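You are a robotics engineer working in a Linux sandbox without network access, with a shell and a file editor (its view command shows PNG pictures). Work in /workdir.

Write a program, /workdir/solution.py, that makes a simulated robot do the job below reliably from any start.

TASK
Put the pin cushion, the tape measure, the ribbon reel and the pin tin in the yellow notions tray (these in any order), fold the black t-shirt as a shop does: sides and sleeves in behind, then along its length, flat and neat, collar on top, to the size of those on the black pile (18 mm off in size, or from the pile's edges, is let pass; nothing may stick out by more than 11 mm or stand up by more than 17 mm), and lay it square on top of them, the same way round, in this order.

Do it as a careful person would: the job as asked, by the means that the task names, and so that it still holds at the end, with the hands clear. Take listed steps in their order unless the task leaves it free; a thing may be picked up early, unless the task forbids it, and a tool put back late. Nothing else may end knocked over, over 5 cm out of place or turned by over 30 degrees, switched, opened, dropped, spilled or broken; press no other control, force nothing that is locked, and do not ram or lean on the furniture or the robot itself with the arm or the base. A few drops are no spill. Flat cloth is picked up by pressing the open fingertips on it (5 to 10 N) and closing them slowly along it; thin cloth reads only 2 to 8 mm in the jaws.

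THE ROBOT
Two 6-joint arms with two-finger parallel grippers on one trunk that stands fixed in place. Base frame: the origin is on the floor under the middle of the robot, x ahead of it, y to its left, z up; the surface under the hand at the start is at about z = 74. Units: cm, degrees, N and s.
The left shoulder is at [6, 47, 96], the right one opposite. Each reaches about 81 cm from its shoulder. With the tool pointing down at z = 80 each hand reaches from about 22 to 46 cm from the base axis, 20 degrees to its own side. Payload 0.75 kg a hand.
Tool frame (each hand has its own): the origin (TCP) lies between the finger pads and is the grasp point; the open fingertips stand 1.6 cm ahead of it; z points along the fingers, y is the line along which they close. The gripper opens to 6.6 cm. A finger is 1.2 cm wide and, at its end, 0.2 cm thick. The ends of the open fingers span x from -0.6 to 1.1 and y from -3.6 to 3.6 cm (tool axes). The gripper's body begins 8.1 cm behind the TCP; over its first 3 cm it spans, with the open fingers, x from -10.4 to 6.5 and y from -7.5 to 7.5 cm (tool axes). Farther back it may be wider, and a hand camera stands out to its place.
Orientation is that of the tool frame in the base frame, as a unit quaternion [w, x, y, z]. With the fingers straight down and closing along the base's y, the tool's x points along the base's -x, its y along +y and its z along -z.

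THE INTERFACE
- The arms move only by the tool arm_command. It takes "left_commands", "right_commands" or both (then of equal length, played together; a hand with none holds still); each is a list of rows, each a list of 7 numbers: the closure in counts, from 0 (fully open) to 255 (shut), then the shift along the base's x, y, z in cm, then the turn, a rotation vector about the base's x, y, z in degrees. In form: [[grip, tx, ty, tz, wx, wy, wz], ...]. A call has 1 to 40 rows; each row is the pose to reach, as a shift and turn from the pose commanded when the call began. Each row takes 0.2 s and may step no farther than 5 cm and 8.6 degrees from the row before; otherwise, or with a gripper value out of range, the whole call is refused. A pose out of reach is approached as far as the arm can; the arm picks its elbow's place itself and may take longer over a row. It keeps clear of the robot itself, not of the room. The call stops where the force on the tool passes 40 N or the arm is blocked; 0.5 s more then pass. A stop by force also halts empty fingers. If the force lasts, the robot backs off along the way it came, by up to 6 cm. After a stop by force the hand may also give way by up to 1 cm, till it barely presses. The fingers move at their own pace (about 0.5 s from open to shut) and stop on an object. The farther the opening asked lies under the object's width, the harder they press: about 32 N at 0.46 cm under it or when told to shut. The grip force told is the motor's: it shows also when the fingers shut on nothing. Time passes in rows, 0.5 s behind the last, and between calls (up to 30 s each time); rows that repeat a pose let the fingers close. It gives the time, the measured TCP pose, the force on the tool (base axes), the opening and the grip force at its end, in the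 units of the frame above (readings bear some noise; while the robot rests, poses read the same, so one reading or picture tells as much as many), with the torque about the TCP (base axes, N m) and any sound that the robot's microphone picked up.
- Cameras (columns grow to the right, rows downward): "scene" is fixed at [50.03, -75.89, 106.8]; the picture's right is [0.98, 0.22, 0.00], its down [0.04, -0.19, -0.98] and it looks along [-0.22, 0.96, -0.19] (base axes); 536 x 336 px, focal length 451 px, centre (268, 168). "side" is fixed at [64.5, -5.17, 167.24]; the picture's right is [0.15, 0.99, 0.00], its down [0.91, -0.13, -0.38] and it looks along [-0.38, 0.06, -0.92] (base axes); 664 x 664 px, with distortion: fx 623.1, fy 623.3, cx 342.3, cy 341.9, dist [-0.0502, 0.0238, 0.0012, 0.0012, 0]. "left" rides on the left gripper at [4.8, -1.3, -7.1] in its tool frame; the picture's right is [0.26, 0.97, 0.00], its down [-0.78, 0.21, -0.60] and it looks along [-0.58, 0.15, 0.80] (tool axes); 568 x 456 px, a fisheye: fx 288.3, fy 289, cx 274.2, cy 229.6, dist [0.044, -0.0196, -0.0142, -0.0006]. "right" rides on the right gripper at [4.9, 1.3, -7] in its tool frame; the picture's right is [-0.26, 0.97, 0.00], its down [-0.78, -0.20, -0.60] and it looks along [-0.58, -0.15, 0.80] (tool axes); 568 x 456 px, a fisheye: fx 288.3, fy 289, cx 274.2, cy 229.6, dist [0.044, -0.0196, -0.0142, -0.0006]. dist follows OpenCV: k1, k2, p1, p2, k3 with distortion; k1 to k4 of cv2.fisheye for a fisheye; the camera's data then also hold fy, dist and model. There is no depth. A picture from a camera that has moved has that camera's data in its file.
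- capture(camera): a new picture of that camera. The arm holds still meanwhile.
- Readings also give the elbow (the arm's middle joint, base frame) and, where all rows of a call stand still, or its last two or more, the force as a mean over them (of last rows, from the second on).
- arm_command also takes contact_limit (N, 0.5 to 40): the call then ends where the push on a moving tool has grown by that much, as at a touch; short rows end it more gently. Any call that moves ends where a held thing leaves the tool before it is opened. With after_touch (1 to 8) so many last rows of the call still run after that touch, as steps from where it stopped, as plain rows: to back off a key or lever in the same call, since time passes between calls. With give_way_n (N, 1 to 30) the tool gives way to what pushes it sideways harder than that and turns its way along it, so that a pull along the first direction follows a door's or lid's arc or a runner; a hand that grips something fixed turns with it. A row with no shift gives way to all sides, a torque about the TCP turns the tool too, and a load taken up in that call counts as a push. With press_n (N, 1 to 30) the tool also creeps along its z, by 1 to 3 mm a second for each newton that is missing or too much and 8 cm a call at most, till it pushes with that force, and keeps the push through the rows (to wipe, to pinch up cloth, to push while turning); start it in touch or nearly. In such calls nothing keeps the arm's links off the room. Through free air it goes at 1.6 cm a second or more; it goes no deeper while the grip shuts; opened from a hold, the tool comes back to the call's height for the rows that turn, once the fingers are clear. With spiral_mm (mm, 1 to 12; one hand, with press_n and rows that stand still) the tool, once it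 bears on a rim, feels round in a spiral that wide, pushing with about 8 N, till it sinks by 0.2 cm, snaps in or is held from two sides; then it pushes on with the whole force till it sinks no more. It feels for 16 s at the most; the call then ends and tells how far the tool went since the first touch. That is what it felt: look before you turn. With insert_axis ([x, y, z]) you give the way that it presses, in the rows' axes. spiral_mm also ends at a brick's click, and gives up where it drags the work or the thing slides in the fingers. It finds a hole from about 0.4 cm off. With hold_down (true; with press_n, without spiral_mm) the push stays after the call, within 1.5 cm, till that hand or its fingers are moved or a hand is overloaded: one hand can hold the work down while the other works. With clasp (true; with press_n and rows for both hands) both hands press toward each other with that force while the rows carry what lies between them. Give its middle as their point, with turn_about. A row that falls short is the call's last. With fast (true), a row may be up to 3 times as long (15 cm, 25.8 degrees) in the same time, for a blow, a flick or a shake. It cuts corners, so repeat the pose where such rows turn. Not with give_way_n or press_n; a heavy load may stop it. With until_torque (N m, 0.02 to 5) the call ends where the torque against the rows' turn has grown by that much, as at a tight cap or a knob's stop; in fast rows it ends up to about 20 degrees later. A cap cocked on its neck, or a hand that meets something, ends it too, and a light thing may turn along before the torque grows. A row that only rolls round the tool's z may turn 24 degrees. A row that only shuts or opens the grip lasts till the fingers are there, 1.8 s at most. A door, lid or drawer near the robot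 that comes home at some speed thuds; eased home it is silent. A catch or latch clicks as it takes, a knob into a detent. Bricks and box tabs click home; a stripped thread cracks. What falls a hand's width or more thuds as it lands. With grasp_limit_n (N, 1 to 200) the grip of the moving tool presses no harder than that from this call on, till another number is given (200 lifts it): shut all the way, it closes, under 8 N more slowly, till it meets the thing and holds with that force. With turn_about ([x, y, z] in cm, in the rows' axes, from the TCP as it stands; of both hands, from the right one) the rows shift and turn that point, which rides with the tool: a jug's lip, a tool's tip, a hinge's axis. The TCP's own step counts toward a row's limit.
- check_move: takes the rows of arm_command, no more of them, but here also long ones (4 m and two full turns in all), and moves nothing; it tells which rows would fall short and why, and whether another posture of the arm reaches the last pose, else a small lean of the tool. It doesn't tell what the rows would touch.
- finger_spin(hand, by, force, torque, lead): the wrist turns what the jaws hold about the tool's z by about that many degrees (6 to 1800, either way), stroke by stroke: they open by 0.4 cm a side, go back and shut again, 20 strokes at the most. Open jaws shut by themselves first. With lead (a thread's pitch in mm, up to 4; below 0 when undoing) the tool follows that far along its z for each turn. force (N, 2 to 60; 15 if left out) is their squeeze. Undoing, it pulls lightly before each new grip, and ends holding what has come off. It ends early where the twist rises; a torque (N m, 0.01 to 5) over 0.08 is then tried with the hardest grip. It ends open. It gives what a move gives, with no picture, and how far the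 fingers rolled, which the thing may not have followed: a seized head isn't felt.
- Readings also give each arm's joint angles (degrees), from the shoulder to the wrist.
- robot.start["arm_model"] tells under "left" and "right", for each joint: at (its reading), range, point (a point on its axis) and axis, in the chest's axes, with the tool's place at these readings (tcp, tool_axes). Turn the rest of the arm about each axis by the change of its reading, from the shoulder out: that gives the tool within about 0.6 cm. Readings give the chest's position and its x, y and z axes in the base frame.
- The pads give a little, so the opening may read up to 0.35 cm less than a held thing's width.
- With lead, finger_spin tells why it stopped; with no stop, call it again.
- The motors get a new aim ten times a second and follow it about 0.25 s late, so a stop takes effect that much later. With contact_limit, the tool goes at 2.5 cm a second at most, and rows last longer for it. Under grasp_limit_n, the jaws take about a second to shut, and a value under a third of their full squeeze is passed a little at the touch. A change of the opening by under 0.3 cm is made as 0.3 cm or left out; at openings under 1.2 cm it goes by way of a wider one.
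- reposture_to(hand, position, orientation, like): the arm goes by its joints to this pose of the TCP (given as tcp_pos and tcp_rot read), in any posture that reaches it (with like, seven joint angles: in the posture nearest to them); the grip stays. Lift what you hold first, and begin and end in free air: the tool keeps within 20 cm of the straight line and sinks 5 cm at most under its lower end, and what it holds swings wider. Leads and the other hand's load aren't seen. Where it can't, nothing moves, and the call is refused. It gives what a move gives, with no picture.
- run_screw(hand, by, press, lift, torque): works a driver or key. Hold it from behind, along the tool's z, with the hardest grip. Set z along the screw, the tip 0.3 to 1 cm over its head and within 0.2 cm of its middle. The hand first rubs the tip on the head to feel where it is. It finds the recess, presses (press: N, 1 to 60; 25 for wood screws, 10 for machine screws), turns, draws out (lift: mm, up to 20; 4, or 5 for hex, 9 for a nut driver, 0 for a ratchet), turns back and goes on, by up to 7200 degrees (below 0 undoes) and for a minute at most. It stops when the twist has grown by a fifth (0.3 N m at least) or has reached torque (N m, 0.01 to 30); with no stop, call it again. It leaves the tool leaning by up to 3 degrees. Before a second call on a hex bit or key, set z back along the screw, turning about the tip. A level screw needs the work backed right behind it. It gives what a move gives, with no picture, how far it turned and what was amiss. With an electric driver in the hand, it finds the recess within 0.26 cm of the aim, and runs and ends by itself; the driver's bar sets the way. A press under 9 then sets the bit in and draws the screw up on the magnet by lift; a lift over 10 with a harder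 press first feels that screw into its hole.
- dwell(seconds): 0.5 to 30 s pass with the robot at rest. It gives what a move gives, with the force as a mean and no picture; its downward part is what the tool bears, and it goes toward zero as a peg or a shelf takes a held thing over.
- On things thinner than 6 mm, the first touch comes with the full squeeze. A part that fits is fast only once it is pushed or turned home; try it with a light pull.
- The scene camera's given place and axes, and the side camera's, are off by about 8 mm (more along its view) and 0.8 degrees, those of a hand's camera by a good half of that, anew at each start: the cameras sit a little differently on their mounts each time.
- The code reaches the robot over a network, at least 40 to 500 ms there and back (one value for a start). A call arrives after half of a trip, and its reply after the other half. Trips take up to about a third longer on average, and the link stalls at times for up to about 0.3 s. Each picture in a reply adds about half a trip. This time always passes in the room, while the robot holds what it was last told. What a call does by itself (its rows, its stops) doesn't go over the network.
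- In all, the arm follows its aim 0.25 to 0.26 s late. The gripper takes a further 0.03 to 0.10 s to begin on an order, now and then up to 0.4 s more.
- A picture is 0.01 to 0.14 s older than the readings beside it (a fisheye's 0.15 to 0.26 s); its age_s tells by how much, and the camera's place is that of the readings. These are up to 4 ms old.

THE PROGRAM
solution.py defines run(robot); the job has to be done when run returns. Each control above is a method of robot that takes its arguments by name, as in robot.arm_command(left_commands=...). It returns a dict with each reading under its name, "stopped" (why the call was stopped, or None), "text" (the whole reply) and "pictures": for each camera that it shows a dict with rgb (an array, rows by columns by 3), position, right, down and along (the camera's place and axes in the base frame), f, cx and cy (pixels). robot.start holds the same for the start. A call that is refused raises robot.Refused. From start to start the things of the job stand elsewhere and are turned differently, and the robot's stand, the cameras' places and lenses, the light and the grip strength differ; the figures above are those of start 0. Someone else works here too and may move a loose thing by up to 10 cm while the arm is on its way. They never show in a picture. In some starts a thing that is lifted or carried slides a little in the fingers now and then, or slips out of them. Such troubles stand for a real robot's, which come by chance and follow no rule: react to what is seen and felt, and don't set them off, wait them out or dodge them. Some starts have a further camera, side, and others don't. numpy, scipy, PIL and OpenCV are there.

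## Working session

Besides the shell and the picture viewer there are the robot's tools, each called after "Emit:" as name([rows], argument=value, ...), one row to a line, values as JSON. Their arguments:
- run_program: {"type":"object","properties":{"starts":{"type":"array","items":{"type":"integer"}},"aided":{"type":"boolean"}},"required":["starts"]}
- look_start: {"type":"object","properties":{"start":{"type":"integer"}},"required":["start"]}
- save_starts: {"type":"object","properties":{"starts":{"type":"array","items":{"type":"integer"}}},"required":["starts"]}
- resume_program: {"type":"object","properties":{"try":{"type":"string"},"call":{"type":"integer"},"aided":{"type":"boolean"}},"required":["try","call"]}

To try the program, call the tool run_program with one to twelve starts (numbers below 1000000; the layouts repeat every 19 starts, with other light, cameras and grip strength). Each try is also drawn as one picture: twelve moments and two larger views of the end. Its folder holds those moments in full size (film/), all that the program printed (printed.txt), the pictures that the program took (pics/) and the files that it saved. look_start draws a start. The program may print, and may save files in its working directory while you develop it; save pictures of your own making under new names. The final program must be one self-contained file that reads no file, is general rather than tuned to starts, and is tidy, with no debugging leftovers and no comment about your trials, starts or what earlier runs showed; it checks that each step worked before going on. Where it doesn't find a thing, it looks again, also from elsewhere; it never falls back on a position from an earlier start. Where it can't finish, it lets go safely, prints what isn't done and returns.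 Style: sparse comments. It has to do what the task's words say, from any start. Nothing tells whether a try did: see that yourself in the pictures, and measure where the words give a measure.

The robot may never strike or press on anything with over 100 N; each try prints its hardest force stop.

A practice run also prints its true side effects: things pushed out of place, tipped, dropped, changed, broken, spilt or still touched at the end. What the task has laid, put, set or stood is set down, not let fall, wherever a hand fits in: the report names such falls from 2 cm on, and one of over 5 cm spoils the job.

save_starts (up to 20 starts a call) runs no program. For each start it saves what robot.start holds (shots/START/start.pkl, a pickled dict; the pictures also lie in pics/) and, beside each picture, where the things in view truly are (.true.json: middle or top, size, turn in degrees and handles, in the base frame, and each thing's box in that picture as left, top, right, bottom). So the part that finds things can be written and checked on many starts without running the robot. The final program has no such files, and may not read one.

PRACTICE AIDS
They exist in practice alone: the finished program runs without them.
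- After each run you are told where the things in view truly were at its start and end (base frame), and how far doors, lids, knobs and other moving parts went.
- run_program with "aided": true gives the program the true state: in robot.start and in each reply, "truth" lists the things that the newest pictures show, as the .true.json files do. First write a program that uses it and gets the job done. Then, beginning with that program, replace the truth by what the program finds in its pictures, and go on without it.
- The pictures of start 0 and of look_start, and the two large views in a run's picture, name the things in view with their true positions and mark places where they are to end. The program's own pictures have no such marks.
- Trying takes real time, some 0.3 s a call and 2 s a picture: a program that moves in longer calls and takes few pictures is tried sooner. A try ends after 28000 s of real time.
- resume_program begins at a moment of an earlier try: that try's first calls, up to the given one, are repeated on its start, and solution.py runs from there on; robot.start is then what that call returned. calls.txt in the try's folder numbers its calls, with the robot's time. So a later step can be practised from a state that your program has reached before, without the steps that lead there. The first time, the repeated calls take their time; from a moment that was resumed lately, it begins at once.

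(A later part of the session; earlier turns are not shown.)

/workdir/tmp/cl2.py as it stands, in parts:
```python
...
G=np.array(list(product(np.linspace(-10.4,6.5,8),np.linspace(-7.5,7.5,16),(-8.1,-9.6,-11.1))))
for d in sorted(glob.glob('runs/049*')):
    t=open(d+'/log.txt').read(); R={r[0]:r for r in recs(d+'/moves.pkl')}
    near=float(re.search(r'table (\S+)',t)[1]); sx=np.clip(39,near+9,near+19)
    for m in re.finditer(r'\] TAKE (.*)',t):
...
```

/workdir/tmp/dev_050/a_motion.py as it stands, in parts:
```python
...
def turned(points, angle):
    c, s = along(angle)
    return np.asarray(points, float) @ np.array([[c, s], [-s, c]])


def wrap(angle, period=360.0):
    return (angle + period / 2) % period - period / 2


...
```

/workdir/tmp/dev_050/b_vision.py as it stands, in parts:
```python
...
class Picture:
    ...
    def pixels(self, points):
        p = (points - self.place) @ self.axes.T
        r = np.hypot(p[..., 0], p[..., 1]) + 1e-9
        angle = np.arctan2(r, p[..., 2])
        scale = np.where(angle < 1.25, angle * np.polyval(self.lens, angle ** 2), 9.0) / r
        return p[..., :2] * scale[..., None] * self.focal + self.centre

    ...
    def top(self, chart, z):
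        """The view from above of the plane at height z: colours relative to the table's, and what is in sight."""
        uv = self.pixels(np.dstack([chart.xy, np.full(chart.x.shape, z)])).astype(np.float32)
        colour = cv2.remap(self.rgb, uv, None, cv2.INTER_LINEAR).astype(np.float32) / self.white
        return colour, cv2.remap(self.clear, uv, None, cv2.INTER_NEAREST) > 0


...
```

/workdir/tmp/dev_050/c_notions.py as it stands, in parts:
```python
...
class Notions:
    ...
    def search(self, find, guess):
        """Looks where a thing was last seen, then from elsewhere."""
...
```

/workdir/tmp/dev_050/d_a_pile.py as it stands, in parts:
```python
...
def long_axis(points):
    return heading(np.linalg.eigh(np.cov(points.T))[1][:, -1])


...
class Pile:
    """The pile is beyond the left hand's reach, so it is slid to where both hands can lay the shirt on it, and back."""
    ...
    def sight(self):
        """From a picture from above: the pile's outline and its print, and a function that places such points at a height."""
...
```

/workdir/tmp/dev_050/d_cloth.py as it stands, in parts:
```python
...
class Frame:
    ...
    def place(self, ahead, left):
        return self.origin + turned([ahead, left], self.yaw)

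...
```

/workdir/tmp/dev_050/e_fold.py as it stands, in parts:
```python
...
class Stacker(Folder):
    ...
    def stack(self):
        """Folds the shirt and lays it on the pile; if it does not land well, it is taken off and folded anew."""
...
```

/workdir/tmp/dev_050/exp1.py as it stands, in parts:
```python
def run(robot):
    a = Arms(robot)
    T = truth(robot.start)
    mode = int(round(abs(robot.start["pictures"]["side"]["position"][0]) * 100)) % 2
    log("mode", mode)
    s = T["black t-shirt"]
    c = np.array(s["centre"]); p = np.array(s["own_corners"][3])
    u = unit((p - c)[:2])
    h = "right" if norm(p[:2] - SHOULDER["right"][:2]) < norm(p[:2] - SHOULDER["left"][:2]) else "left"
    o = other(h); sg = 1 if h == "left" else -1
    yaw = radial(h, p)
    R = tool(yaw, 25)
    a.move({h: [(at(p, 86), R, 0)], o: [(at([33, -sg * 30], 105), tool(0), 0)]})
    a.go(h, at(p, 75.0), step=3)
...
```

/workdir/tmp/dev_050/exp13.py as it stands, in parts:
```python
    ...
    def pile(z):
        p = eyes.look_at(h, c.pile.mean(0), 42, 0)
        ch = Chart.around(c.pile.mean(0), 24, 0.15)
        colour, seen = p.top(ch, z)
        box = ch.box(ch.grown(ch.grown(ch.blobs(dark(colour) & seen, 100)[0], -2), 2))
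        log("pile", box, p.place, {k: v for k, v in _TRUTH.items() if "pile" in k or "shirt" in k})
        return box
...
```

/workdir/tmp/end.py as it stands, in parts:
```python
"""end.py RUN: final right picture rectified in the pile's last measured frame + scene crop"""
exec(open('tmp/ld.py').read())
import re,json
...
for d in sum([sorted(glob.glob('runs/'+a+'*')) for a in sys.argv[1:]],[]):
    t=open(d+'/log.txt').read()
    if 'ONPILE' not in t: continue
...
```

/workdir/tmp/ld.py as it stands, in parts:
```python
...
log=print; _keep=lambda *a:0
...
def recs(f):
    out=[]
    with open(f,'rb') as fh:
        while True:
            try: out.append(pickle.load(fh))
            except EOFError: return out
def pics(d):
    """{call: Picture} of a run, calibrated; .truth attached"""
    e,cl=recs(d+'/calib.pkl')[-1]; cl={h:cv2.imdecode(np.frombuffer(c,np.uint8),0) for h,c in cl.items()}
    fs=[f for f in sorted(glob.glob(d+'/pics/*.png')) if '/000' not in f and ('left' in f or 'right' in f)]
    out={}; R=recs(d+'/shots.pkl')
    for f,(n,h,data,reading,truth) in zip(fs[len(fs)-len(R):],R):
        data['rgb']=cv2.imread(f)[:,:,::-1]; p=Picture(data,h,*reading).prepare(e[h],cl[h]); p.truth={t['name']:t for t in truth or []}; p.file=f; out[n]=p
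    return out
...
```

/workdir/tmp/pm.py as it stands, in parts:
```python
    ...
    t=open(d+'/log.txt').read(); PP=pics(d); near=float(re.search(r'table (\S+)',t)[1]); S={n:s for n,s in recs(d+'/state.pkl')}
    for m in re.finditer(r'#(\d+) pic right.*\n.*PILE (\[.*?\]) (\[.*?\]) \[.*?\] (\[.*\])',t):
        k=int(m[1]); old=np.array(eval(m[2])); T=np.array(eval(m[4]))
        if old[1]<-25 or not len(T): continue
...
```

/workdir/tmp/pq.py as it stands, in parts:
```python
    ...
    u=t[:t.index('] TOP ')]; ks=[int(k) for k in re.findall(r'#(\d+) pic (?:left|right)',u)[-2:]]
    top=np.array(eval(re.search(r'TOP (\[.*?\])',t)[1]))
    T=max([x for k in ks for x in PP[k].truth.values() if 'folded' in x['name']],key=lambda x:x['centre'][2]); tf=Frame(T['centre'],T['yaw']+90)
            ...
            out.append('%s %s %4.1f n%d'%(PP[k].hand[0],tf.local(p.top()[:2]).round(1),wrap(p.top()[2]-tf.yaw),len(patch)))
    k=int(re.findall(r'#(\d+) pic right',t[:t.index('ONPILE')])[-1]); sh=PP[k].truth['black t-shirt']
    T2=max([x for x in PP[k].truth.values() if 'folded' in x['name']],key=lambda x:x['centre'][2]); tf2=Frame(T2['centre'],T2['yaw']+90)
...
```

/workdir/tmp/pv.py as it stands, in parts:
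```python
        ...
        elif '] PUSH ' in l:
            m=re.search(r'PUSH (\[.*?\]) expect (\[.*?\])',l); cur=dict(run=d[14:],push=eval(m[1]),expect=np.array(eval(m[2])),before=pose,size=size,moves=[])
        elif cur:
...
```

View /workdir/tmp/a.png

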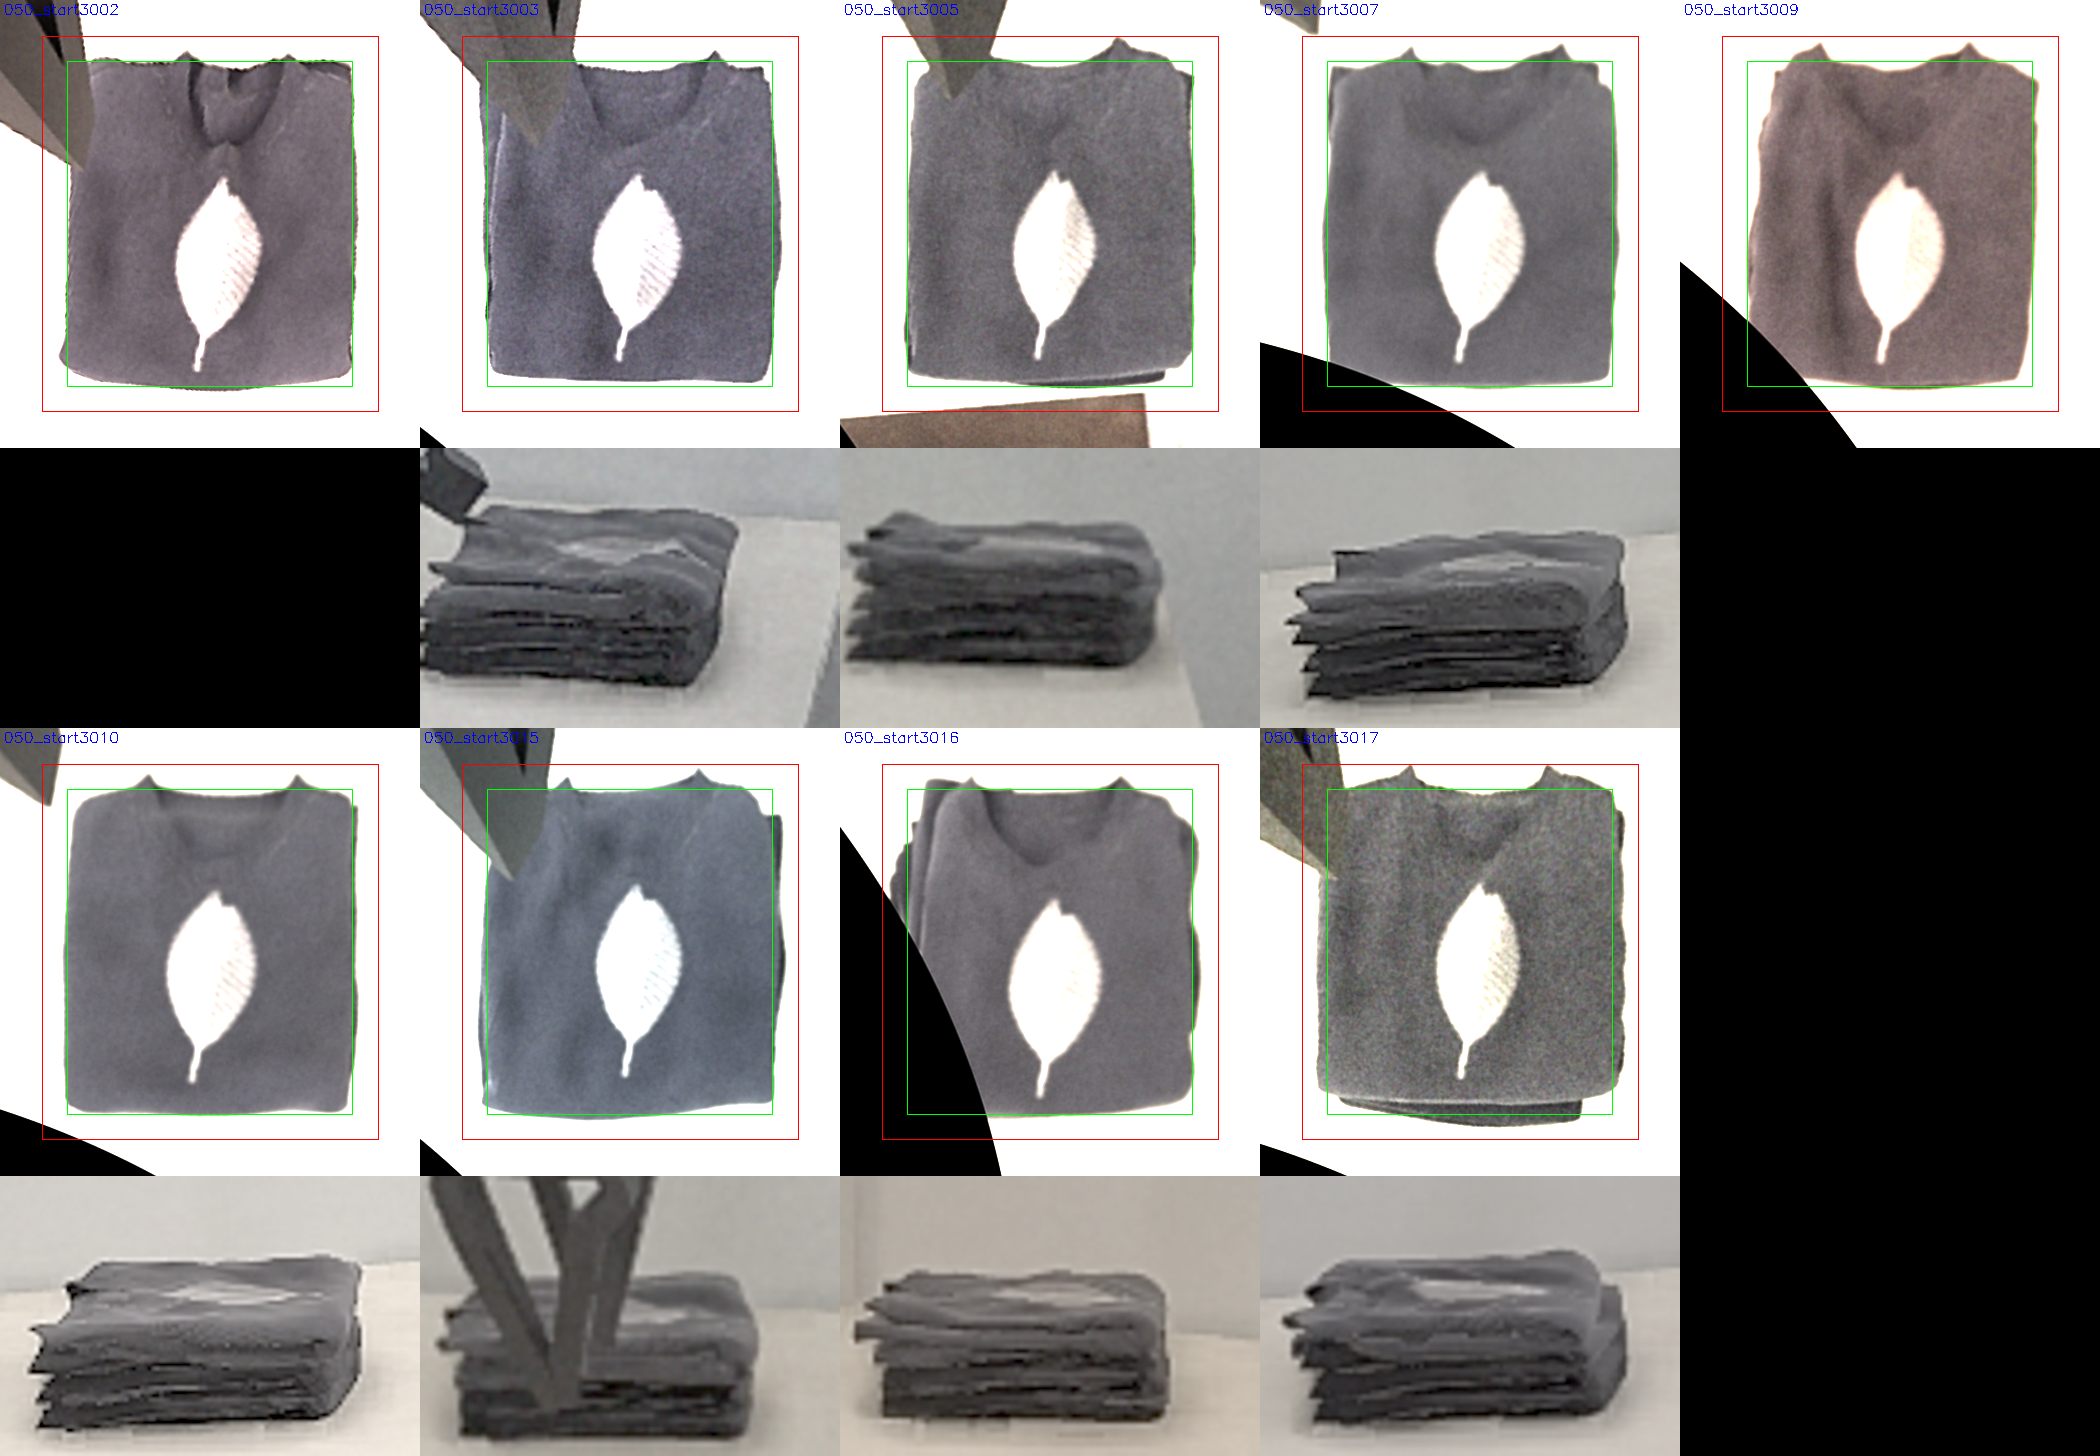

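```bash
cd /workdir; cat > tmp/rel.py <<'EOF'
exec(open('tmp/ld.py').read())
import re
for d in sorted(glob.glob('runs/049*')):
    t=open(d+'/log.txt').read()
    if 'ONPILE' not in t: continue
    i=t.rindex('ONPILE'); n0=int(re.findall(r'#(\d+) pic right',t[:i])[-1]); top=eval(re.findall(r' TOP (\[.*?\])',t[:i])[-1]); on=re.findall(r'ONPILE (.*)',t)[-1]
    ntop=int(re.findall(r'#(\d+) pic right.*\n.*PILE',t[:t.rindex(' TOP ')])[-1])
    S=recs(d+'/shots.pkl'); print(d[14:],'ONPILE',on[:42])
    for s in S:
        T=s[4] or []; sl=sorted([x for x in T if 'folded' in x['name']],key=lambda x:x['centre'][2]); sh=[x for x in T if x['name']=='black t-shirt']
        if s[0]==ntop and sl: print('   TOP-truth',turned(np.array(top[:2])-sl[-1]['centre'][:2],-top[2]).round(1),sl[-1]['centre'][2],'slabs rel',[turned(np.array(x['centre'][:2])-sl[-1]['centre'][:2],-top[2]).round(1).tolist() for x in sl[:-1]])
        if s[0]>=n0 and sl and sh and s[1]=='right':
            c=np.array(sl[-1]['centre'][:2]); yaw=sl[-1]['yaw']+90; loc=lambda q:turned(np.array(q[:2])-c,-yaw).round(1).tolist()
            m=re.findall(r'PUSH (\[.*?\])',t[:t.index('#%d pic'%s[0])])[-1]
            C=np.array([loc(q) for q in sh[0]['corners']])
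            print('    ',s[0],m if s[0]>n0 else '','z',sl[-1]['centre'][2],'mean',loc(sh[0]['centre']),'neck',loc(sh[0]['neck']),'ext',C.min(0),C.max(0),'slabs',[loc(x['centre']) for x in sl[:-1]])
EOF
python tmp/rel.py | cut -c1-200 | awk 'NR<=90'
```

```text
2016 ONPILE [-0.89, -0.18] -1.07 [23.11, 20.78] 0.93 [
   TOP-truth [-0.4 -0.4] 79.2 slabs rel [[1.0, -0.6], [0.7, -0.1]]
     313  z 79.2 mean [-2.0, -0.8] neck [10.1, -0.8] ext [-12.8 -11.9] [10.3  9.7] slabs [[1.0, -0.7], [0.6, -0.0]]
     319 [1.0, 0.0, 0.0, 6.0] z 79.2 mean [-2.0, -0.8] neck [10.1, -0.8] ext [-12.8 -11.9] [10.3  9.7] slabs [[1.0, -0.7], [0.6, -0.0]]
     324 [3.0, 0.0, 0.0, 28.0] z 79.2 mean [-1.9, -0.8] neck [10.2, -0.7] ext [-12.8 -11.8] [10.4  9.6] slabs [[0.8, 0.8], [0.6, 0.8]]
     326 [3.0, 0.0, 0.0, 28.0] z 79.2 mean [-1.9, -0.8] neck [10.2, -0.7] ext [-12.8 -11.8] [10.4  9.6] slabs [[0.8, 0.8], [0.6, 0.8]]
     331 [3.0, -6.9, -14.0, 9.0] z 79.2 mean [-2.0, -0.8] neck [10.2, -0.8] ext [-12.8 -11.8] [10.5  9.8] slabs [[0.5, -0.5], [0.4, -0.4]]
     336 [3.0, 4.6, 0.0, 9.0] z 79.2 mean [-2.0, -0.8] neck [10.2, -0.8] ext [-12.8 -11.8] [10.4  9.7] slabs [[0.7, 0.8], [0.6, 0.8]]
     341 [2.0, 4.6, 0.0, 2.02] z 79.2 mean [-1.9, -0.9] neck [10.2, -0.7] ext [-12.8 -11.8] [10.5  9.6] slabs [[0.7, 0.8], [0.6, 0.7]]
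     346 [3.0, -2.3, 14.0, 4.73] z 79.2 mean [-2.0, -0.8] neck [10.1, -0.8] ext [-12.9 -12. ] [10.5  9.8] slabs [[0.5, -0.5], [0.4, -0.5]]
     351 [1.0, 4.6, -14.0, 4.73] z 79.2 mean [-1.9, -0.8] neck [10.2, -0.7] ext [-12.8 -11.3] [10.4  9.6] slabs [[0.6, 0.2], [0.7, 0.5]]
     356 [1.0, 6.9, -14.0, 0.9] z 79.2 mean [-1.9, -0.8] neck [10.2, -0.7] ext [-12.7 -11.2] [10.5  9.5] slabs [[0.7, 0.4], [0.6, 0.6]]
     361 [3.0, 0.0, 14.0, 1.35] z 79.2 mean [-1.9, -0.9] neck [10.2, -0.9] ext [-12.9 -11.6] [10.5  9.7] slabs [[0.6, 0.4], [0.6, 0.5]]
     366 [1.0, 6.9, -14.0, 0.45] z 79.2 mean [-1.9, -1.0] neck [10.2, -0.9] ext [-12.8 -11.4] [10.5  9.6] slabs [[0.6, 0.3], [0.6, 0.4]]
     389 [1.0, 6.9, -14.0, 0.45] z 79.2 mean [-1.9, -1.0] neck [10.2, -0.9] ext [-12.8 -11.4] [10.5  9.6] slabs [[0.6, 0.3], [0.6, 0.4]]
2018 ONPILE [-0.45, 0.25] -1.62 [21.24, 20.71] 0.68 [-
   TOP-truth [0.6 0.2] 79.2 slabs rel [[0.7, -0.9], [0.4, -0.4]]
     319  z 79.2 mean [-2.6, 0.9] neck [9.4, -0.3] ext [-12.8  -9. ] [ 9.1 10.3] slabs [[0.6, -1.0], [0.3, -0.5]]
     325 [1.0, 4.6, -14.0, 2.0] z 79.2 mean [-2.6, 0.9] neck [9.4, -0.3] ext [-12.8  -9. ] [ 9.1 10.3] slabs [[0.6, -1.0], [0.3, -0.5]]
     330 [3.0, 4.6, 14.0, 28.0] z 79.2 mean [-2.6, 0.7] neck [9.6, -0.5] ext [-12.8  -9.1] [ 9.2 10.1] slabs [[-0.3, 1.1], [-0.3, 1.0]]
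     335 [3.0, -6.9, -14.0, 21.0] z 79.2 mean [-2.5, 0.7] neck [9.6, -0.6] ext [-12.3  -9.2] [ 9.3 10.6] slabs [[0.0, 1.0], [0.0, 0.9]]
     340 [3.0, -4.6, -14.0, 12.0] z 79.2 mean [-2.5, 0.7] neck [9.6, -0.7] ext [-12.3  -9.2] [ 9.3 10.5] slabs [[0.1, 0.2], [0.1, 0.0]]
     345 [1.0, 4.6, 14.0, 2.7] z 79.2 mean [-2.5, 0.8] neck [9.6, -0.4] ext [-12.4  -9.1] [ 9.2 10.7] slabs [[0.2, -0.8], [0.2, -0.8]]
     350 [3.0, -6.9, -14.0, 3.6] z 79.2 mean [-2.5, 0.8] neck [9.6, -0.4] ext [-12.5  -9. ] [ 9.2 10.5] slabs [[0.4, -0.3], [0.4, -0.3]]
     355 [3.0, -4.6, -14.0, 2.02] z 79.2 mean [-2.5, 0.8] neck [9.6, -0.4] ext [-12.5  -9. ] [ 9.1 10.5] slabs [[0.2, -0.1], [0.2, -0.1]]
     360 [3.0, 0.0, 0.0, 1.35] z 79.2 mean [-2.5, 0.8] neck [9.6, -0.4] ext [-12.6  -9. ] [ 9.1 10.5] slabs [[0.2, -0.1], [0.2, -0.1]]
     365 [3.0, 0.0, 0.0, 0.9] z 79.2 mean [-2.5, 0.8] neck [9.6, -0.4] ext [-12.6  -9. ] [ 9.1 10.5] slabs [[0.2, -0.1], [0.2, -0.1]]
     370 [3.0, 0.0, 0.0, 1.35] z 79.2 mean [-2.5, 0.7] neck [9.6, -0.4] ext [-12.6  -9.1] [ 9.2 10.4] slabs [[0.2, -0.1], [0.2, -0.1]]
     375 [3.0, 0.0, 0.0, 1.35] z 79.2 mean [-2.5, 0.7] neck [9.6, -0.4] ext [-12.6  -9.1] [ 9.2 10.4] slabs [[0.2, -0.1], [0.2, -0.1]]
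     380 [3.0, 0.0, 0.0, 0.9] z 79.2 mean [-2.5, 0.7] neck [9.6, -0.4] ext [-12.6  -9.1] [ 9.2 10.4] slabs [[0.2, -0.1], [0.2, -0.1]]
     385 [3.0, 0.0, 0.0, 0.9] z 79.2 mean [-2.5, 0.7] neck [9.6, -0.4] ext [-12.6  -9.1] [ 9.2 10.4] slabs [[0.2, -0.1], [0.2, -0.1]]
     390 [3.0, 0.0, 0.0, 0.9] z 79.2 mean [-2.5, 0.7] neck [9.6, -0.4] ext [-12.6  -9.1] [ 9.2 10.4] slabs [[0.2, -0.1], [0.2, -0.1]]
     395 [3.0, 0.0, 0.0, 1.35] z 79.2 mean [-2.6, 0.7] neck [9.6, -0.5] ext [-12.6  -9.1] [ 9.2 10.4] slabs [[0.2, -0.1], [0.2, -0.1]]
     400 [3.0, 0.0, 0.0, 0.9] z 79.2 mean [-2.6, 0.7] neck [9.6, -0.5] ext [-12.6  -9.1] [ 9.2 10.4] slabs [[0.2, -0.1], [0.2, -0.1]]
     405 [3.0, 0.0, 0.0, 0.9] z 79.2 mean [-2.6, 0.7] neck [9.6, -0.5] ext [-12.6  -9.1] [ 9.2 10.4] slabs [[0.2, -0.1], [0.2, -0.1]]
     410 [3.0, 0.0, 0.0, 0.9] z 79.2 mean [-2.6, 0.7] neck [9.6, -0.5] ext [-12.6  -9.1] [ 9.2 10.4] slabs [[0.2, -0.1], [0.2, -0.1]]
     444 [3.0, 0.0, 0.0, 0.9] z 79.2 mean [-2.6, 0.7] neck [9.6, -0.5] ext [-12.6  -9.1] [ 9.2 10.4] slabs [[0.2, -0.1], [0.2, -0.1]]
2020 ONPILE [-0.44, -0.38] 1.32 [22.48, 20.63] 1.02 [-
   TOP-truth [-0.3 -0.2] 79.2 slabs rel [[0.6, -0.9], [0.2, -0.5]]
     244  z 79.2 mean [-1.7, -1.0] neck [9.8, -2.4] ext [-12.  -11.6] [10.2  9.4] slabs [[0.5, -1.0], [0.2, -0.6]]
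     250 [1.0, 6.9, 14.0, 3.0] z 79.2 mean [-1.7, -1.0] neck [9.8, -2.4] ext [-12.  -11.6] [10.2  9.4] slabs [[0.5, -1.0], [0.2, -0.6]]
     256 [3.0, 0.0, 0.0, 12.0] z 79.2 mean [-1.7, -1.3] neck [9.9, -2.5] ext [-12.4 -11.7] [10.3  9.1] slabs [[0.6, -0.2], [0.3, -0.4]]
     261 [3.0, 0.0, -14.0, 6.0] z 79.2 mean [-1.7, -1.2] neck [9.8, -2.5] ext [-12.3 -11.7] [10.2  9. ] slabs [[0.6, 0.2], [0.4, 0.1]]
     266 [3.0, 0.0, 0.0, 21.0] z 79.2 mean [-1.7, -1.3] neck [9.8, -2.7] ext [-12.2 -11.8] [10.2  8.9] slabs [[0.4, -0.2], [0.3, -0.2]]
     271 [2.0, 4.6, -14.0, 1.35] z 79.2 mean [-1.9, -1.2] neck [9.7, -2.4] ext [-12.5 -11.6] [10.2  9.2] slabs [[0.4, 0.1], [0.2, 0.1]]
     276 [3.0, 6.9, 14.0, 3.6] z 79.2 mean [-1.8, -1.3] neck [9.7, -2.7] ext [-12.3 -11.8] [10.2  8.9] slabs [[0.8, 0.5], [0.7, 0.4]]
     281 [3.0, -6.9, 14.0, 0.9] z 79.2 mean [-1.7, -1.4] neck [9.9, -2.7] ext [-12.4 -11.9] [10.3  8.9] slabs [[0.3, 0.0], [0.2, 0.0]]
     286 [1.0, -2.3, -14.0, 6.3] z 79.2 mean [-1.7, -1.4] neck [9.9, -2.7] ext [-12.2 -11.9] [10.3  8.8] slabs [[0.7, 0.2], [0.6, 0.2]]
     322 [1.0, -2.3, -14.0, 6.3] z 79.2 mean [-1.7, -1.4] neck [9.9, -2.7] ext [-12.2 -11.9] [10.3  8.8] slabs [[0.7, 0.2], [0.6, 0.2]]
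2024 ONPILE [-0.22, -0.52] 1.93 [22.25, 19.94] 0.73 [-
   TOP-truth [-0.7 -0.5] 79.2 slabs rel [[0.5, -0.8], [0.3, -0.4]]
     276  z 79.2 mean [-1.8, -0.7] neck [10.0, 0.4] ext [-13.2 -11.6] [9.5 9.5] slabs [[0.4, -0.7], [0.2, -0.3]]
     282 [1.0, 2.3, 14.0, 14.0] z 79.2 mean [-1.8, -0.7] neck [10.0, 0.4] ext [-13.2 -11.6] [9.5 9.5] slabs [[0.4, -0.7], [0.2, -0.3]]
     287 [3.0, 4.6, 14.0, 21.0] z 79.2 mean [-1.8, -0.7] neck [10.0, 0.3] ext [-13.  -11.5] [9.5 9.5] slabs [[0.4, 0.0], [0.2, 0.1]]
     292 [3.0, -2.3, 0.0, 28.0] z 79.2 mean [-1.8, -0.8] neck [10.0, 0.3] ext [-13.1 -11.7] [9.5 9.4] slabs [[0.3, -0.6], [0.3, -0.7]]
     297 [3.0, 6.9, 14.0, 9.0] z 79.2 mean [-1.8, -0.8] neck [10.0, 0.4] ext [-13.2 -11.7] [9.5 9.6] slabs [[0.5, 0.6], [0.5, 0.6]]
     302 [0.0, 6.9, 14.0, 1.35] z 79.2 mean [-1.7, -0.7] neck [10.0, 0.3] ext [-13.1 -11.6] [9.5 9.5] slabs [[0.6, 0.7], [0.6, 0.6]]
     307 [0.0, 6.9, 14.0, 1.35] z 79.2 mean [-1.8, -0.8] neck [10.0, 0.3] ext [-13.2 -11.7] [9.5 9.5] slabs [[0.6, 0.6], [0.6, 0.6]]
     312 [0.0, 6.9, 14.0, 1.35] z 79.2 mean [-1.8, -0.7] neck [9.9, 0.4] ext [-13.2 -11.7] [9.5 9.5] slabs [[0.5, 0.7], [0.5, 0.6]]
     317 [0.0, 6.9, 14.0, 0.9] z 79.2 mean [-1.8, -0.7] neck [9.9, 0.4] ext [-13.2 -11.7] [9.5 9.5] slabs [[0.5, 0.7], [0.5, 0.6]]
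     322 [0.0, 6.9, 14.0, 0.9] z 79.2 mean [-1.8, -0.7] neck [9.9, 0.4] ext [-13.2 -11.7] [9.5 9.5] slabs [[0.5, 0.7], [0.5, 0.6]]
     327 [0.0, 6.9, 14.0, 0.9] z 79.2 mean [-1.8, -0.7] neck [9.9, 0.4] ext [-13.2 -11.7] [9.5 9.5] slabs [[0.5, 0.7], [0.5, 0.6]]
     332 [0.0, 6.9, 14.0, 0.9] z 79.2 mean [-1.8, -0.7] neck [9.9, 0.4] ext [-13.2 -11.7] [9.5 9.5] slabs [[0.5, 0.7], [0.5, 0.6]]
     337 [0.0, 6.9, 14.0, 0.9] z 79.2 mean [-1.8, -0.7] neck [9.9, 0.4] ext [-13.2 -11.7] [9.5 9.5] slabs [[0.5, 0.7], [0.5, 0.6]]
     342 [0.0, 6.9, 14.0, 0.9] z 79.2 mean [-1.8, -0.7] neck [9.9, 0.4] ext [-13.2 -11.7] [9.5 9.5] slabs [[0.5, 0.7], [0.5, 0.6]]
     347 [0.0, 6.9, 14.0, 0.9] z 79.2 mean [-1.7, -0.7] neck [9.9, 0.4] ext [-13.2 -11.7] [9.5 9.5] slabs [[0.5, 0.7], [0.5, 0.6]]
     352 [0.0, 6.9, 14.0, 0.9] z 79.2 mean [-1.7, -0.7] neck [9.9, 0.4] ext [-13.2 -11.7] [9.5 9.5] slabs [[0.5, 0.7], [0.5, 0.6]]
     357 [0.0, 6.9, 14.0, 0.9] z 79.2 mean [-1.7, -0.7] neck [9.9, 0.4] ext [-13.2 -11.7] [9.5 9.5] slabs [[0.5, 0.7], [0.5, 0.6]]
     362 [0.0, 6.9, 14.0, 0.9] z 79.2 mean [-1.7, -0.7] neck [9.9, 0.4] ext [-13.2 -11.7] [9.5 9.5] slabs [[0.5, 0.7], [0.5, 0.6]]
     367 [0.0, 6.9, 14.0, 0.9] z 79.2 mean [-1.7, -0.7] neck [9.9, 0.4] ext [-13.2 -11.7] [9.5 9.5] slabs [[0.5, 0.7], [0.5, 0.6]]
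     401 [0.0, 6.9, 14.0, 0.9] z 79.2 mean [-1.7, -0.7] neck [9.9, 0.4] ext [-13.2 -11.7] [9.5 9.5] slabs [[0.5, 0.7], [0.5, 0.6]]
2025 ONPILE [-0.3, -0.61] 2.46 [21.81, 20.08] 0.96 [-2
   TOP-truth [-0.2 -0.3] 79.2 slabs rel [[0.9, -1.0], [0.3, -0.4]]
     291  z 79.2 mean [-1.5, -1.2] neck [9.7, -1.2] ext [-11.2 -11.7] [10.4  8.8] slabs [[0.9, -1.0], [0.2, -0.4]]
     297 [1.0, -2.3, 0.0, 14.0] z 79.2 mean [-1.5, -1.2] neck [9.7, -1.2] ext [-11.2 -11.7] [10.4  8.8] slabs [[0.9, -1.0], [0.2, -0.4]]
     302 [3.0, 2.3, 14.0, 16.0] z 79.2 mean [-1.6, -1.2] neck [9.7, -1.3] ext [-11.2 -11.6] [10.3  8.7] slabs [[0.3, 0.1], [0.0, 0.1]]
     307 [3.0, 2.3, 14.0, 21.0] z 79.2 mean [-1.6, -1.1] neck [9.7, -1.3] ext [-11.1 -11.6] [10.4  8.8] slabs [[0.3, -0.3], [0.1, -0.3]]
     312 [3.0, 4.6, 14.0, 12.0] z 79.2 mean [-1.6, -1.2] neck [9.7, -1.3] ext [-11.3 -11.7] [10.5  8.8] slabs [[0.6, 0.6], [0.4, 0.5]]
     317 [3.0, 0.0, 14.0, 9.0] z 79.2 mean [-1.6, -1.1] neck [9.7, -1.2] ext [-11.2 -11.7] [10.5  8.8] slabs [[0.2, -0.4], [0.2, -0.5]]
     322 [0.0, 0.0, 0.0, 4.0] z 79.2 mean [-1.5, -1.2] neck [9.7, -1.3] ext [-11.2 -11.7] [10.4  8.7] slabs [[-0.1, -0.3], [0.0, -0.3]]
     327 [3.0, -4.6, 14.0, 1.35] z 79.2 mean [-1.4, -1.1] neck [9.8, -1.2] ext [-11.2 -11.7] [10.6  8.8] slabs [[-0.0, -0.5], [0.1, -0.6]]
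     332 [0.0, -4.6, -14.0, 0.9] z 79.2 mean [-1.4, -1.2] neck [9.8, -1.4] ext [-11.  -11.6] [10.5  8.7] slabs [[-0.0, -0.6], [0.1, -0.6]]
     359 [0.0, -4.6, -14.0, 0.9] z 79.2 mean [-1.4, -1.2] neck [9.8, -1.4] ext [-11.  -11.6] [10.5  8.7] slabs [[-0.0, -0.6], [0.1, -0.6]]
2026 ONPILE [-0.75, -0.18] -1.31 [22.87, 20.79] 0.73 [
   TOP-truth [ 0.1 -0.1] 79.2 slabs rel [[0.8, -0.5], [0.6, -0.2]]
     436  z 79.2 mean [-1.8, -0.6] neck [10.2, -0.8] ext [-12.  -10.6] [10.9 10.8] slabs [[0.7, -0.5], [0.5, -0.2]]
     442 [1.0, 2.3, 14.0, 3.0] z 79.2 mean [-1.8, -0.6] neck [10.2, -0.8] ext [-12.  -10.6] [10.9 10.8] slabs [[0.7, -0.5], [0.5, -0.2]]
     447 [3.0, 2.3, 14.0, 28.0] z 79.2 mean [-1.6, -0.8] neck [10.3, -0.7] ext [-11.7 -10.7] [11.4 10.3] slabs [[0.2, -0.3], [0.1, -0.2]]
     452 [3.0, 2.3, 0.0, 28.0] z 79.2 mean [-1.7, -0.7] neck [10.4, -0.7] ext [-12.  -10.6] [11.3 10.1] slabs [[0.3, 0.4], [0.3, 0.3]]
     457 [2.0, 4.6, 14.0, 2.7] z 79.2 mean [-1.7, -0.7] neck [10.3, -0.5] ext [-12.1 -10.7] [11.4 10. ] slabs [[0.2, 0.3], [0.1, 0.3]]
```

```bash
cd /workdir; for s in 3002 3003 3017 3015 3005; do echo == $s; grep -E "PUSH|\] PILE|ONPILE| TOP " runs/050_start$s/log.txt | cut -c8-110; done
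```

```text
== 3002
PILE [43.96, -60.47, -16.22] [22.32, 20.01] [0, 0] []
PUSH [1.0, 2.3, 0.0, 15.4] expect [45.68, -45.25, 3.29]
PILE [45.98, -45.07, 2.18] [22.32, 20.0] [0, 0] []
PUSH [1.0, 4.6, 14.0, 15.4] expect [39.64, -31.1, 18.7]
PILE [41.39, -30.55, 16.38] [22.32, 19.99] [0, 0] []
PUSH [1.0, 2.3, 14.0, 15.4] expect [33.88, -17.11, 13.98]
PILE [36.65, -16.27, 12.71] [22.33, 20.0] [0, 0] []
PUSH [1.0, 0.0, 0.0, 3.3] expect [35.92, -13.05, 12.71]
PILE [35.83, -13.05, 13.2] [22.34, 19.99] [0, 0] []
PUSH [1.0, -4.6, -14.0, 11.55] expect [37.23, -1.61, 0.81]
PILE [36.58, -1.8, 3.96] [22.34, 19.99] [0, 0] []
TOP [36.67, -2.0, 4.82] [-2.11, 0.6, -3.42]
ONPILE [-1.09, 0.72] -1.92 [22.97, 20.68] 0.71 [-3.96, 0.51]
PILE [35.48, -1.38, 2.9] [22.34, 19.99] [0, 0] []
PUSH [3.0, 2.3, 0.0, 12.0] expect [37.67, -13.15, 18.1]
PILE [37.01, -13.03, 14.52] [22.34, 19.97] [0, 0] []
PUSH [3.0, 0.0, 0.0, 28.0] expect [44.03, -40.13, 14.52]
PILE [44.6, -39.79, 11.25] [22.34, 19.96] [0, 0] []
PUSH [3.0, -2.3, 0.0, 21.0] expect [43.86, -60.59, -15.35]
PILE [44.11, -60.09, -18.4] [22.34, 19.95] [0, 0] []
== 3003
PILE [42.57, -55.82, -4.46] [22.25, 20.07] [0, 0] []
PUSH [1.0, 2.3, 0.0, 15.4] expect [41.16, -40.56, 15.05]
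PILE [41.39, -40.42, 14.16] [22.25, 20.06] [0, 0] []
PUSH [1.0, -2.3, 0.0, 11.55] expect [40.02, -28.99, -0.47]
PILE [40.99, -29.55, -0.95] [22.25, 20.05] [0, 0] []
PUSH [1.0, 2.3, 14.0, 15.4] expect [37.84, -14.47, -3.41]
PILE [40.86, -16.0, -6.76] [22.24, 20.06] [0, 0] []
PUSH [1.0, 4.6, 14.0, 11.55] expect [38.19, -4.78, 5.58]
PILE [39.99, -5.61, 2.9] [22.24, 20.06] [0, 0] []
PUSH [2.0, -4.6, 0.0, 2.2] expect [37.79, -5.61, -2.68]
PILE [35.98, -5.28, -8.36] [22.23, 20.07] [0, 0] []
PUSH [3.0, 6.9, 0.0, 4.95] expect [36.07, -10.21, 10.44]
PILE [36.0, -10.14, 4.78] [22.23, 20.07] [0, 0] []
PUSH [1.0, -4.6, -14.0, 8.8] expect [38.12, -1.61, -4.62]
PILE [37.74, -2.2, -3.05] [22.22, 20.06] [0, 0] []
TOP [37.89, -2.54, -1.64] [-2.14, 0.68, -3.85]
ONPILE [-0.45, 0.51] -0.69 [21.58, 20.56] 0.68 [-2.95, 0.18]
PILE [37.2, -1.91, -2.77] [22.22, 20.05] [0, 0] []
PUSH [3.0, 4.6, 14.0, 12.0] expect [40.83, -13.32, 10.05]
PILE [39.88, -12.89, 8.27] [22.21, 20.05] [0, 0] []
PUSH [3.0, 0.0, 0.0, 28.0] expect [43.91, -40.6, 8.27]
PILE [44.92, -40.72, 3.06] [22.21, 20.05] [0, 0] []
PUSH [3.0, -2.3, -14.0, 16.0] expect [42.23, -56.49, 5.61]
PILE [41.75, -56.21, 1.38] [22.21, 20.05] [0, 0] []
== 3017
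PILE [58.15, -55.28, -8.78] [22.55, 20.17] [0, 0] []
PUSH [1.0, 6.9, 14.0, 15.4] expect [52.27, -41.31, 26.48]
PILE [54.6, -40.99, 24.4] [22.54, 20.17] [0, 0] []
PUSH [1.0, 4.6, 14.0, 15.4] expect [43.45, -30.44, 40.74]
PILE [44.39, -29.99, 39.52] [22.54, 20.17] [0, 0] []
PUSH [1.0, -2.3, 0.0, 15.4] expect [36.78, -16.69, 20.02]
PILE [38.13, -16.93, 17.36] [22.54, 20.17] [0, 0] []
PUSH [1.0, -2.3, 0.0, 6.6] expect [36.62, -10.51, 9.0]
PILE [37.37, -10.4, 9.61] [22.54, 20.18] [0, 0] []
PUSH [1.0, -4.6, -14.0, 8.8] expect [38.76, -1.72, 0.28]
PILE [37.08, -1.75, 4.88] [22.54, 20.19] [0, 0] []
TOP [38.26, -1.8, 8.37] [-2.05, 0.63, -3.41]
ONPILE [-0.08, 0.58] 1.91 [23.03, 22.01] 1.03 [-1.71, 0.01]
PILE [37.98, -1.3, 10.46] [22.54, 20.19] [0, 0] []
PUSH [3.0, 4.6, 14.0, 12.0] expect [44.11, -11.58, 23.18]
PILE [43.19, -11.85, 22.95] [22.54, 20.17] [0, 0] []
PUSH [3.0, 2.3, 14.0, 28.0] expect [59.08, -34.89, 18.25]
PILE [56.54, -35.68, 16.67] [22.56, 20.15] [0, 0] []
PUSH [3.0, -2.3, 0.0, 21.0] expect [57.76, -56.46, -9.93]
PILE [57.68, -56.35, -9.82] [22.58, 20.13] [0, 0] []
== 3015
PILE [46.68, -55.39, 8.78] [22.0, 19.76] [0, 0] []
PUSH [1.0, 2.3, 0.0, 15.4] expect [41.81, -40.86, 28.29]
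PILE [41.36, -40.16, 27.92] [22.0, 19.76] [0, 0] []
PUSH [1.0, -4.6, -14.0, 11.55] expect [39.83, -28.74, 15.35]
PILE [40.03, -28.86, 15.17] [22.01, 19.75] [0, 0] []
PUSH [1.0, -2.3, 0.0, 11.55] expect [38.45, -17.45, 0.54]
PILE [39.8, -17.49, -0.31] [22.01, 19.76] [0, 0] []
PUSH [2.0, 0.0, 0.0, 2.2] expect [37.6, -17.48, -0.31]
PILE [36.23, -17.58, -3.61] [22.01, 19.77] [0, 0] []
PUSH [1.0, 0.0, 0.0, 15.4] expect [37.2, -2.21, -3.61]
PILE [38.42, -2.41, -3.34] [22.0, 19.79] [0, 0] []
TOP [38.7, -2.53, -3.34] [-2.29, 0.7, -3.23]
ONPILE [-0.39, 0.37] -3.55 [22.5, 21.03] 0.85 [-2.71, 0.15]
PILE [38.25, -2.17, -6.81] [22.0, 19.78] [0, 0] []
PUSH [3.0, 4.6, 0.0, 6.0] expect [38.33, -8.16, 8.39]
PILE [38.54, -8.43, 10.42] [22.0, 19.77] [0, 0] []
PUSH [3.0, 0.0, 0.0, 28.0] expect [43.6, -35.97, 10.42]
PILE [47.4, -35.35, 24.77] [22.0, 19.76] [0, 0] []
PUSH [3.0, -4.6, -14.0, 21.0] expect [47.16, -56.21, 1.92]
PILE [48.52, -56.11, -0.25] [22.01, 19.76] [0, 0] []
PUSH [2.0, 6.9, 0.0, 2.25] expect [46.27, -56.27, 8.3]
PILE [49.0, -56.07, -2.77] [22.03, 19.77] [0, 0] []
PUSH [2.0, 2.3, 0.0, 4.5] expect [44.5, -56.08, 2.93]
PILE [42.03, -55.66, -2.31] [22.05, 19.78] [0, 0] []
PUSH [0.0, 4.6, 0.0, 4.5] expect [46.52, -55.39, 9.09]
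PILE [47.38, -55.5, 6.84] [22.07, 19.79] [0, 0] []
== 3005
PILE [38.9, -68.93, -7.44] [21.93, 19.99] [0, 0] []
PUSH [1.0, 2.3, 0.0, 15.4] expect [38.28, -53.62, 12.07]
PILE [38.0, -52.86, 12.18] [21.93, 19.99] [0, 0] []
PUSH [1.0, -4.6, 0.0, 4.95] expect [37.49, -47.94, -0.36]
PILE [38.13, -47.48, -2.1] [21.93, 19.98] [0, 0] []
PUSH [1.0, 0.0, 0.0, 15.4] expect [38.69, -32.09, -2.1]
PILE [39.78, -32.39, -3.11] [21.94, 19.98] [0, 0] []
PUSH [1.0, 2.3, 14.0, 15.4] expect [37.19, -17.21, -5.51]
PILE [39.89, -18.07, -7.56] [21.95, 20.0] [0, 0] []
PUSH [2.0, 4.6, 0.0, 2.2] expect [37.7, -17.89, -1.99]
PILE [36.2, -17.96, -0.68] [21.95, 20.01] [0, 0] []
PUSH [1.0, -4.6, 0.0, 4.95] expect [36.79, -13.06, -13.22]
PILE [37.67, -13.05, -11.83] [21.95, 20.03] [0, 0] []
PUSH [1.0, 2.3, 0.0, 11.55] expect [38.58, -1.57, 2.79]
PILE [39.35, -1.25, 0.79] [21.95, 20.03] [0, 0] []
TOP [40.01, -1.44, 1.36] [-2.44, 0.72, -4.77]
ONPILE [0.25, 0.52] -0.72 [23.44, 20.69] 1.3 [-1.83, 0.65]
PILE [40.24, -0.99, 0.78] [21.94, 20.03] [0, 0] []
PUSH [3.0, 0.0, -14.0, 12.0] expect [39.22, -12.9, 17.43]
PILE [40.82, -12.26, 15.43] [21.94, 20.0] [0, 0] []
PUSH [3.0, -2.3, -14.0, 28.0] expect [42.58, -40.19, 19.81]
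PILE [49.41, -37.12, 30.95] [21.93, 19.96] [0, 0] []
PUSH [2.0, -4.6, 14.0, 9.0] expect [41.53, -41.15, -4.8]
PILE [39.23, -40.9, 0.64] [21.93, 19.94] [0, 0] []
PUSH [3.0, 0.0, 0.0, 28.0] expect [39.55, -68.9, 0.64]
PILE [39.87, -68.51, -1.75] [21.92, 19.92] [0, 0] []
PUSH [2.0, -6.9, 0.0, 1.5] expect [38.37, -68.39, -7.45]
PILE [36.29, -68.21, -5.97] [21.92, 19.9] [0, 0] []
```

```bash
cd /workdir; cat > tmp/pt.py <<'EOF'
"""print patches at home and at the station"""
exec(open('tmp/ld.py').read())
import re
from PIL import Image
rows=[]
class E:
    def look(s,poses): return [s.p]
for d in sum([sorted(glob.glob('runs/'+a+'*')) for a in sys.argv[1:]],[]):
    t=open(d+'/log.txt').read()
    if ' TOP ' not in t: continue
    P=pics(d); near=float(re.search(r'table (\S+)',t)[1]); M=re.findall(r'#(\d+) pic right.*\n.*\] PILE (\[.*?\])',t[:t.index(' TOP ')]); row=[]
    for n,v in (M[0],M[-1]):
        v=np.array(eval(v)); e=E(); e.p=P[int(n)]; pile=Pile(None,e,near,v); edge,patch,raised=pile.sight(); S=10
        g=np.stack(np.meshgrid(np.arange(15,-15,-1/S),np.arange(13,-13,-1/S),indexing='ij'),-1)
        uv=e.p.pixels(np.dstack([v[:2]+turned(g,v[2]),np.full(g.shape[:2],80.2)])).astype(np.float32)
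        im=cv2.remap(e.p.rgb,uv,None,cv2.INTER_CUBIC).astype(float); m=np.median(im[60:-60,50:-50]); im=np.clip(110*(im/m)**1.2,0,255).astype(np.uint8).copy()
        q=lambda pts:turned(raised(pts,6.2)-v[:2],-v[2])
        for a in q(edge): im[int(np.clip((15-a[0])*S,0,299)),int(np.clip((13-a[1])*S,0,259))]=(0,255,0)
        if len(patch):
            Q=q(patch)
            for a in Q[::2]: im[int((15-a[0])*S),int((13-a[1])*S)]=(255,0,0)
            print(d[5:],n,v,'print',Q.mean(0).round(2),round(wrap(long_axis(Q),180),1),'area %.1f'%(len(patch)*.04*(1-6.2/(e.p.place[2]-74))**2),'ext',Q.min(0).round(1),Q.max(0).round(1),'cam',e.p.place.round(0))
        cv2.putText(im,d[-4:],(3,14),0,0.5,(0,0,255),1); row.append(im)
    rows.append(np.vstack(row))
n=min(8,len(rows)); rows+=[0*rows[0]]*(-len(rows)%n)
Image.fromarray(np.vstack([np.hstack(rows[i:i+n]) for i in range(0,len(rows),n)])).save('tmp/a.png')
EOF
python tmp/pt.py 050
```

```text
050_start3002 219 [ 43.96 -60.47 -16.22] print [-2.11  0.6 ] -3.2 area 51.2 ext [-8.  -2.6] [3.5 3.9] cam [ 36. -56. 120.]
050_start3002 244 [36.58 -1.8   3.96] print [-2.03  0.36] -2.3 area 50.4 ext [-7.8 -2.8] [3.5 3.6] cam [ 28. -10. 119.]
050_start3003 203 [ 42.57 -55.82  -4.46] print [-2.03  0.67] -3.4 area 51.6 ext [-7.9 -2.6] [3.6 4. ] cam [ 34. -51. 119.]
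050_start3003 239 [37.74 -2.2  -3.05] print [-2.   0.3] -2.1 area 50.0 ext [-7.6 -2.9] [3.5 3.5] cam [ 28. -10. 119.]
050_start3005 211 [ 38.9  -68.93  -7.44] print [-2.41  0.72] -4.7 area 53.0 ext [-9.8 -2.6] [3.4 4. ] cam [ 33. -62. 120.]
050_start3005 246 [39.35 -1.25  0.79] print [-1.83  0.52] -3.6 area 49.5 ext [-7.5 -2.6] [3.7 3.7] cam [ 29. -10. 119.]
050_start3007 242 [ 60.25 -61.51 -14.15] print [-2.22  0.48] -2.6 area 52.2 ext [-8.  -2.8] [3.4 3.8] cam [ 51. -57. 118.]
050_start3007 272 [38.34 -1.92  2.52] print [-1.48  0.61] -4.6 area 50.8 ext [-7.3 -2.5] [4.1 3.8] cam [ 29. -10. 119.]
050_start3009 216 [ 56.04 -73.65  -3.13] print [-2.38  0.44] -2.9 area 54.5 ext [-9.9 -2.8] [3.3 3.7] cam [ 48. -66. 118.]
050_start3009 246 [38.24 -2.95  2.51] print [-1.35  0.72] -4.9 area 50.4 ext [-7.  -2.3] [4.1 3.8] cam [ 29. -11. 120.]
050_start3010 204 [ 58.28 -60.36 -17.33] print [-2.3  0.6] -4.0 area 53.8 ext [-9.7 -2.7] [3.6 3.8] cam [ 49. -55. 119.]
050_start3010 229 [38.03 -2.68  3.91] print [-1.89  0.53] -3.6 area 51.4 ext [-7.6 -2.6] [3.6 3.7] cam [ 29. -11. 119.]
050_start3015 206 [ 46.68 -55.39   8.78] print [-2.28  0.7 ] -3.1 area 53.0 ext [-9.9 -2.5] [3.5 4. ] cam [ 38. -50. 119.]
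050_start3015 231 [38.42 -2.41 -3.34] print [-1.99  0.59] -3.5 area 50.2 ext [-7.7 -2.6] [3.6 3.8] cam [ 28. -10. 119.]
050_start3016 202 [ 59.58 -71.47  22.  ] print [-1.91  0.44] 1.7 area 46.8 ext [-8.1 -2.6] [3.5 3.5] cam [ 51. -65. 118.]
050_start3016 227 [38.12 -1.31 -2.01] print [-1.27  0.74] -6.0 area 51.6 ext [-7.  -2.4] [4.3 3.9] cam [ 28.  -9. 119.]
050_start3017 327 [ 58.15 -55.28  -8.78] print [-2.08  0.64] -3.6 area 51.4 ext [-7.8 -2.6] [3.4 3.9] cam [ 50. -52. 119.]
050_start3017 352 [37.08 -1.75  4.88] print [-1.74  0.39] -2.7 area 48.4 ext [-6.3 -2.8] [3.5 3.7] cam [ 29. -10. 119.]
```

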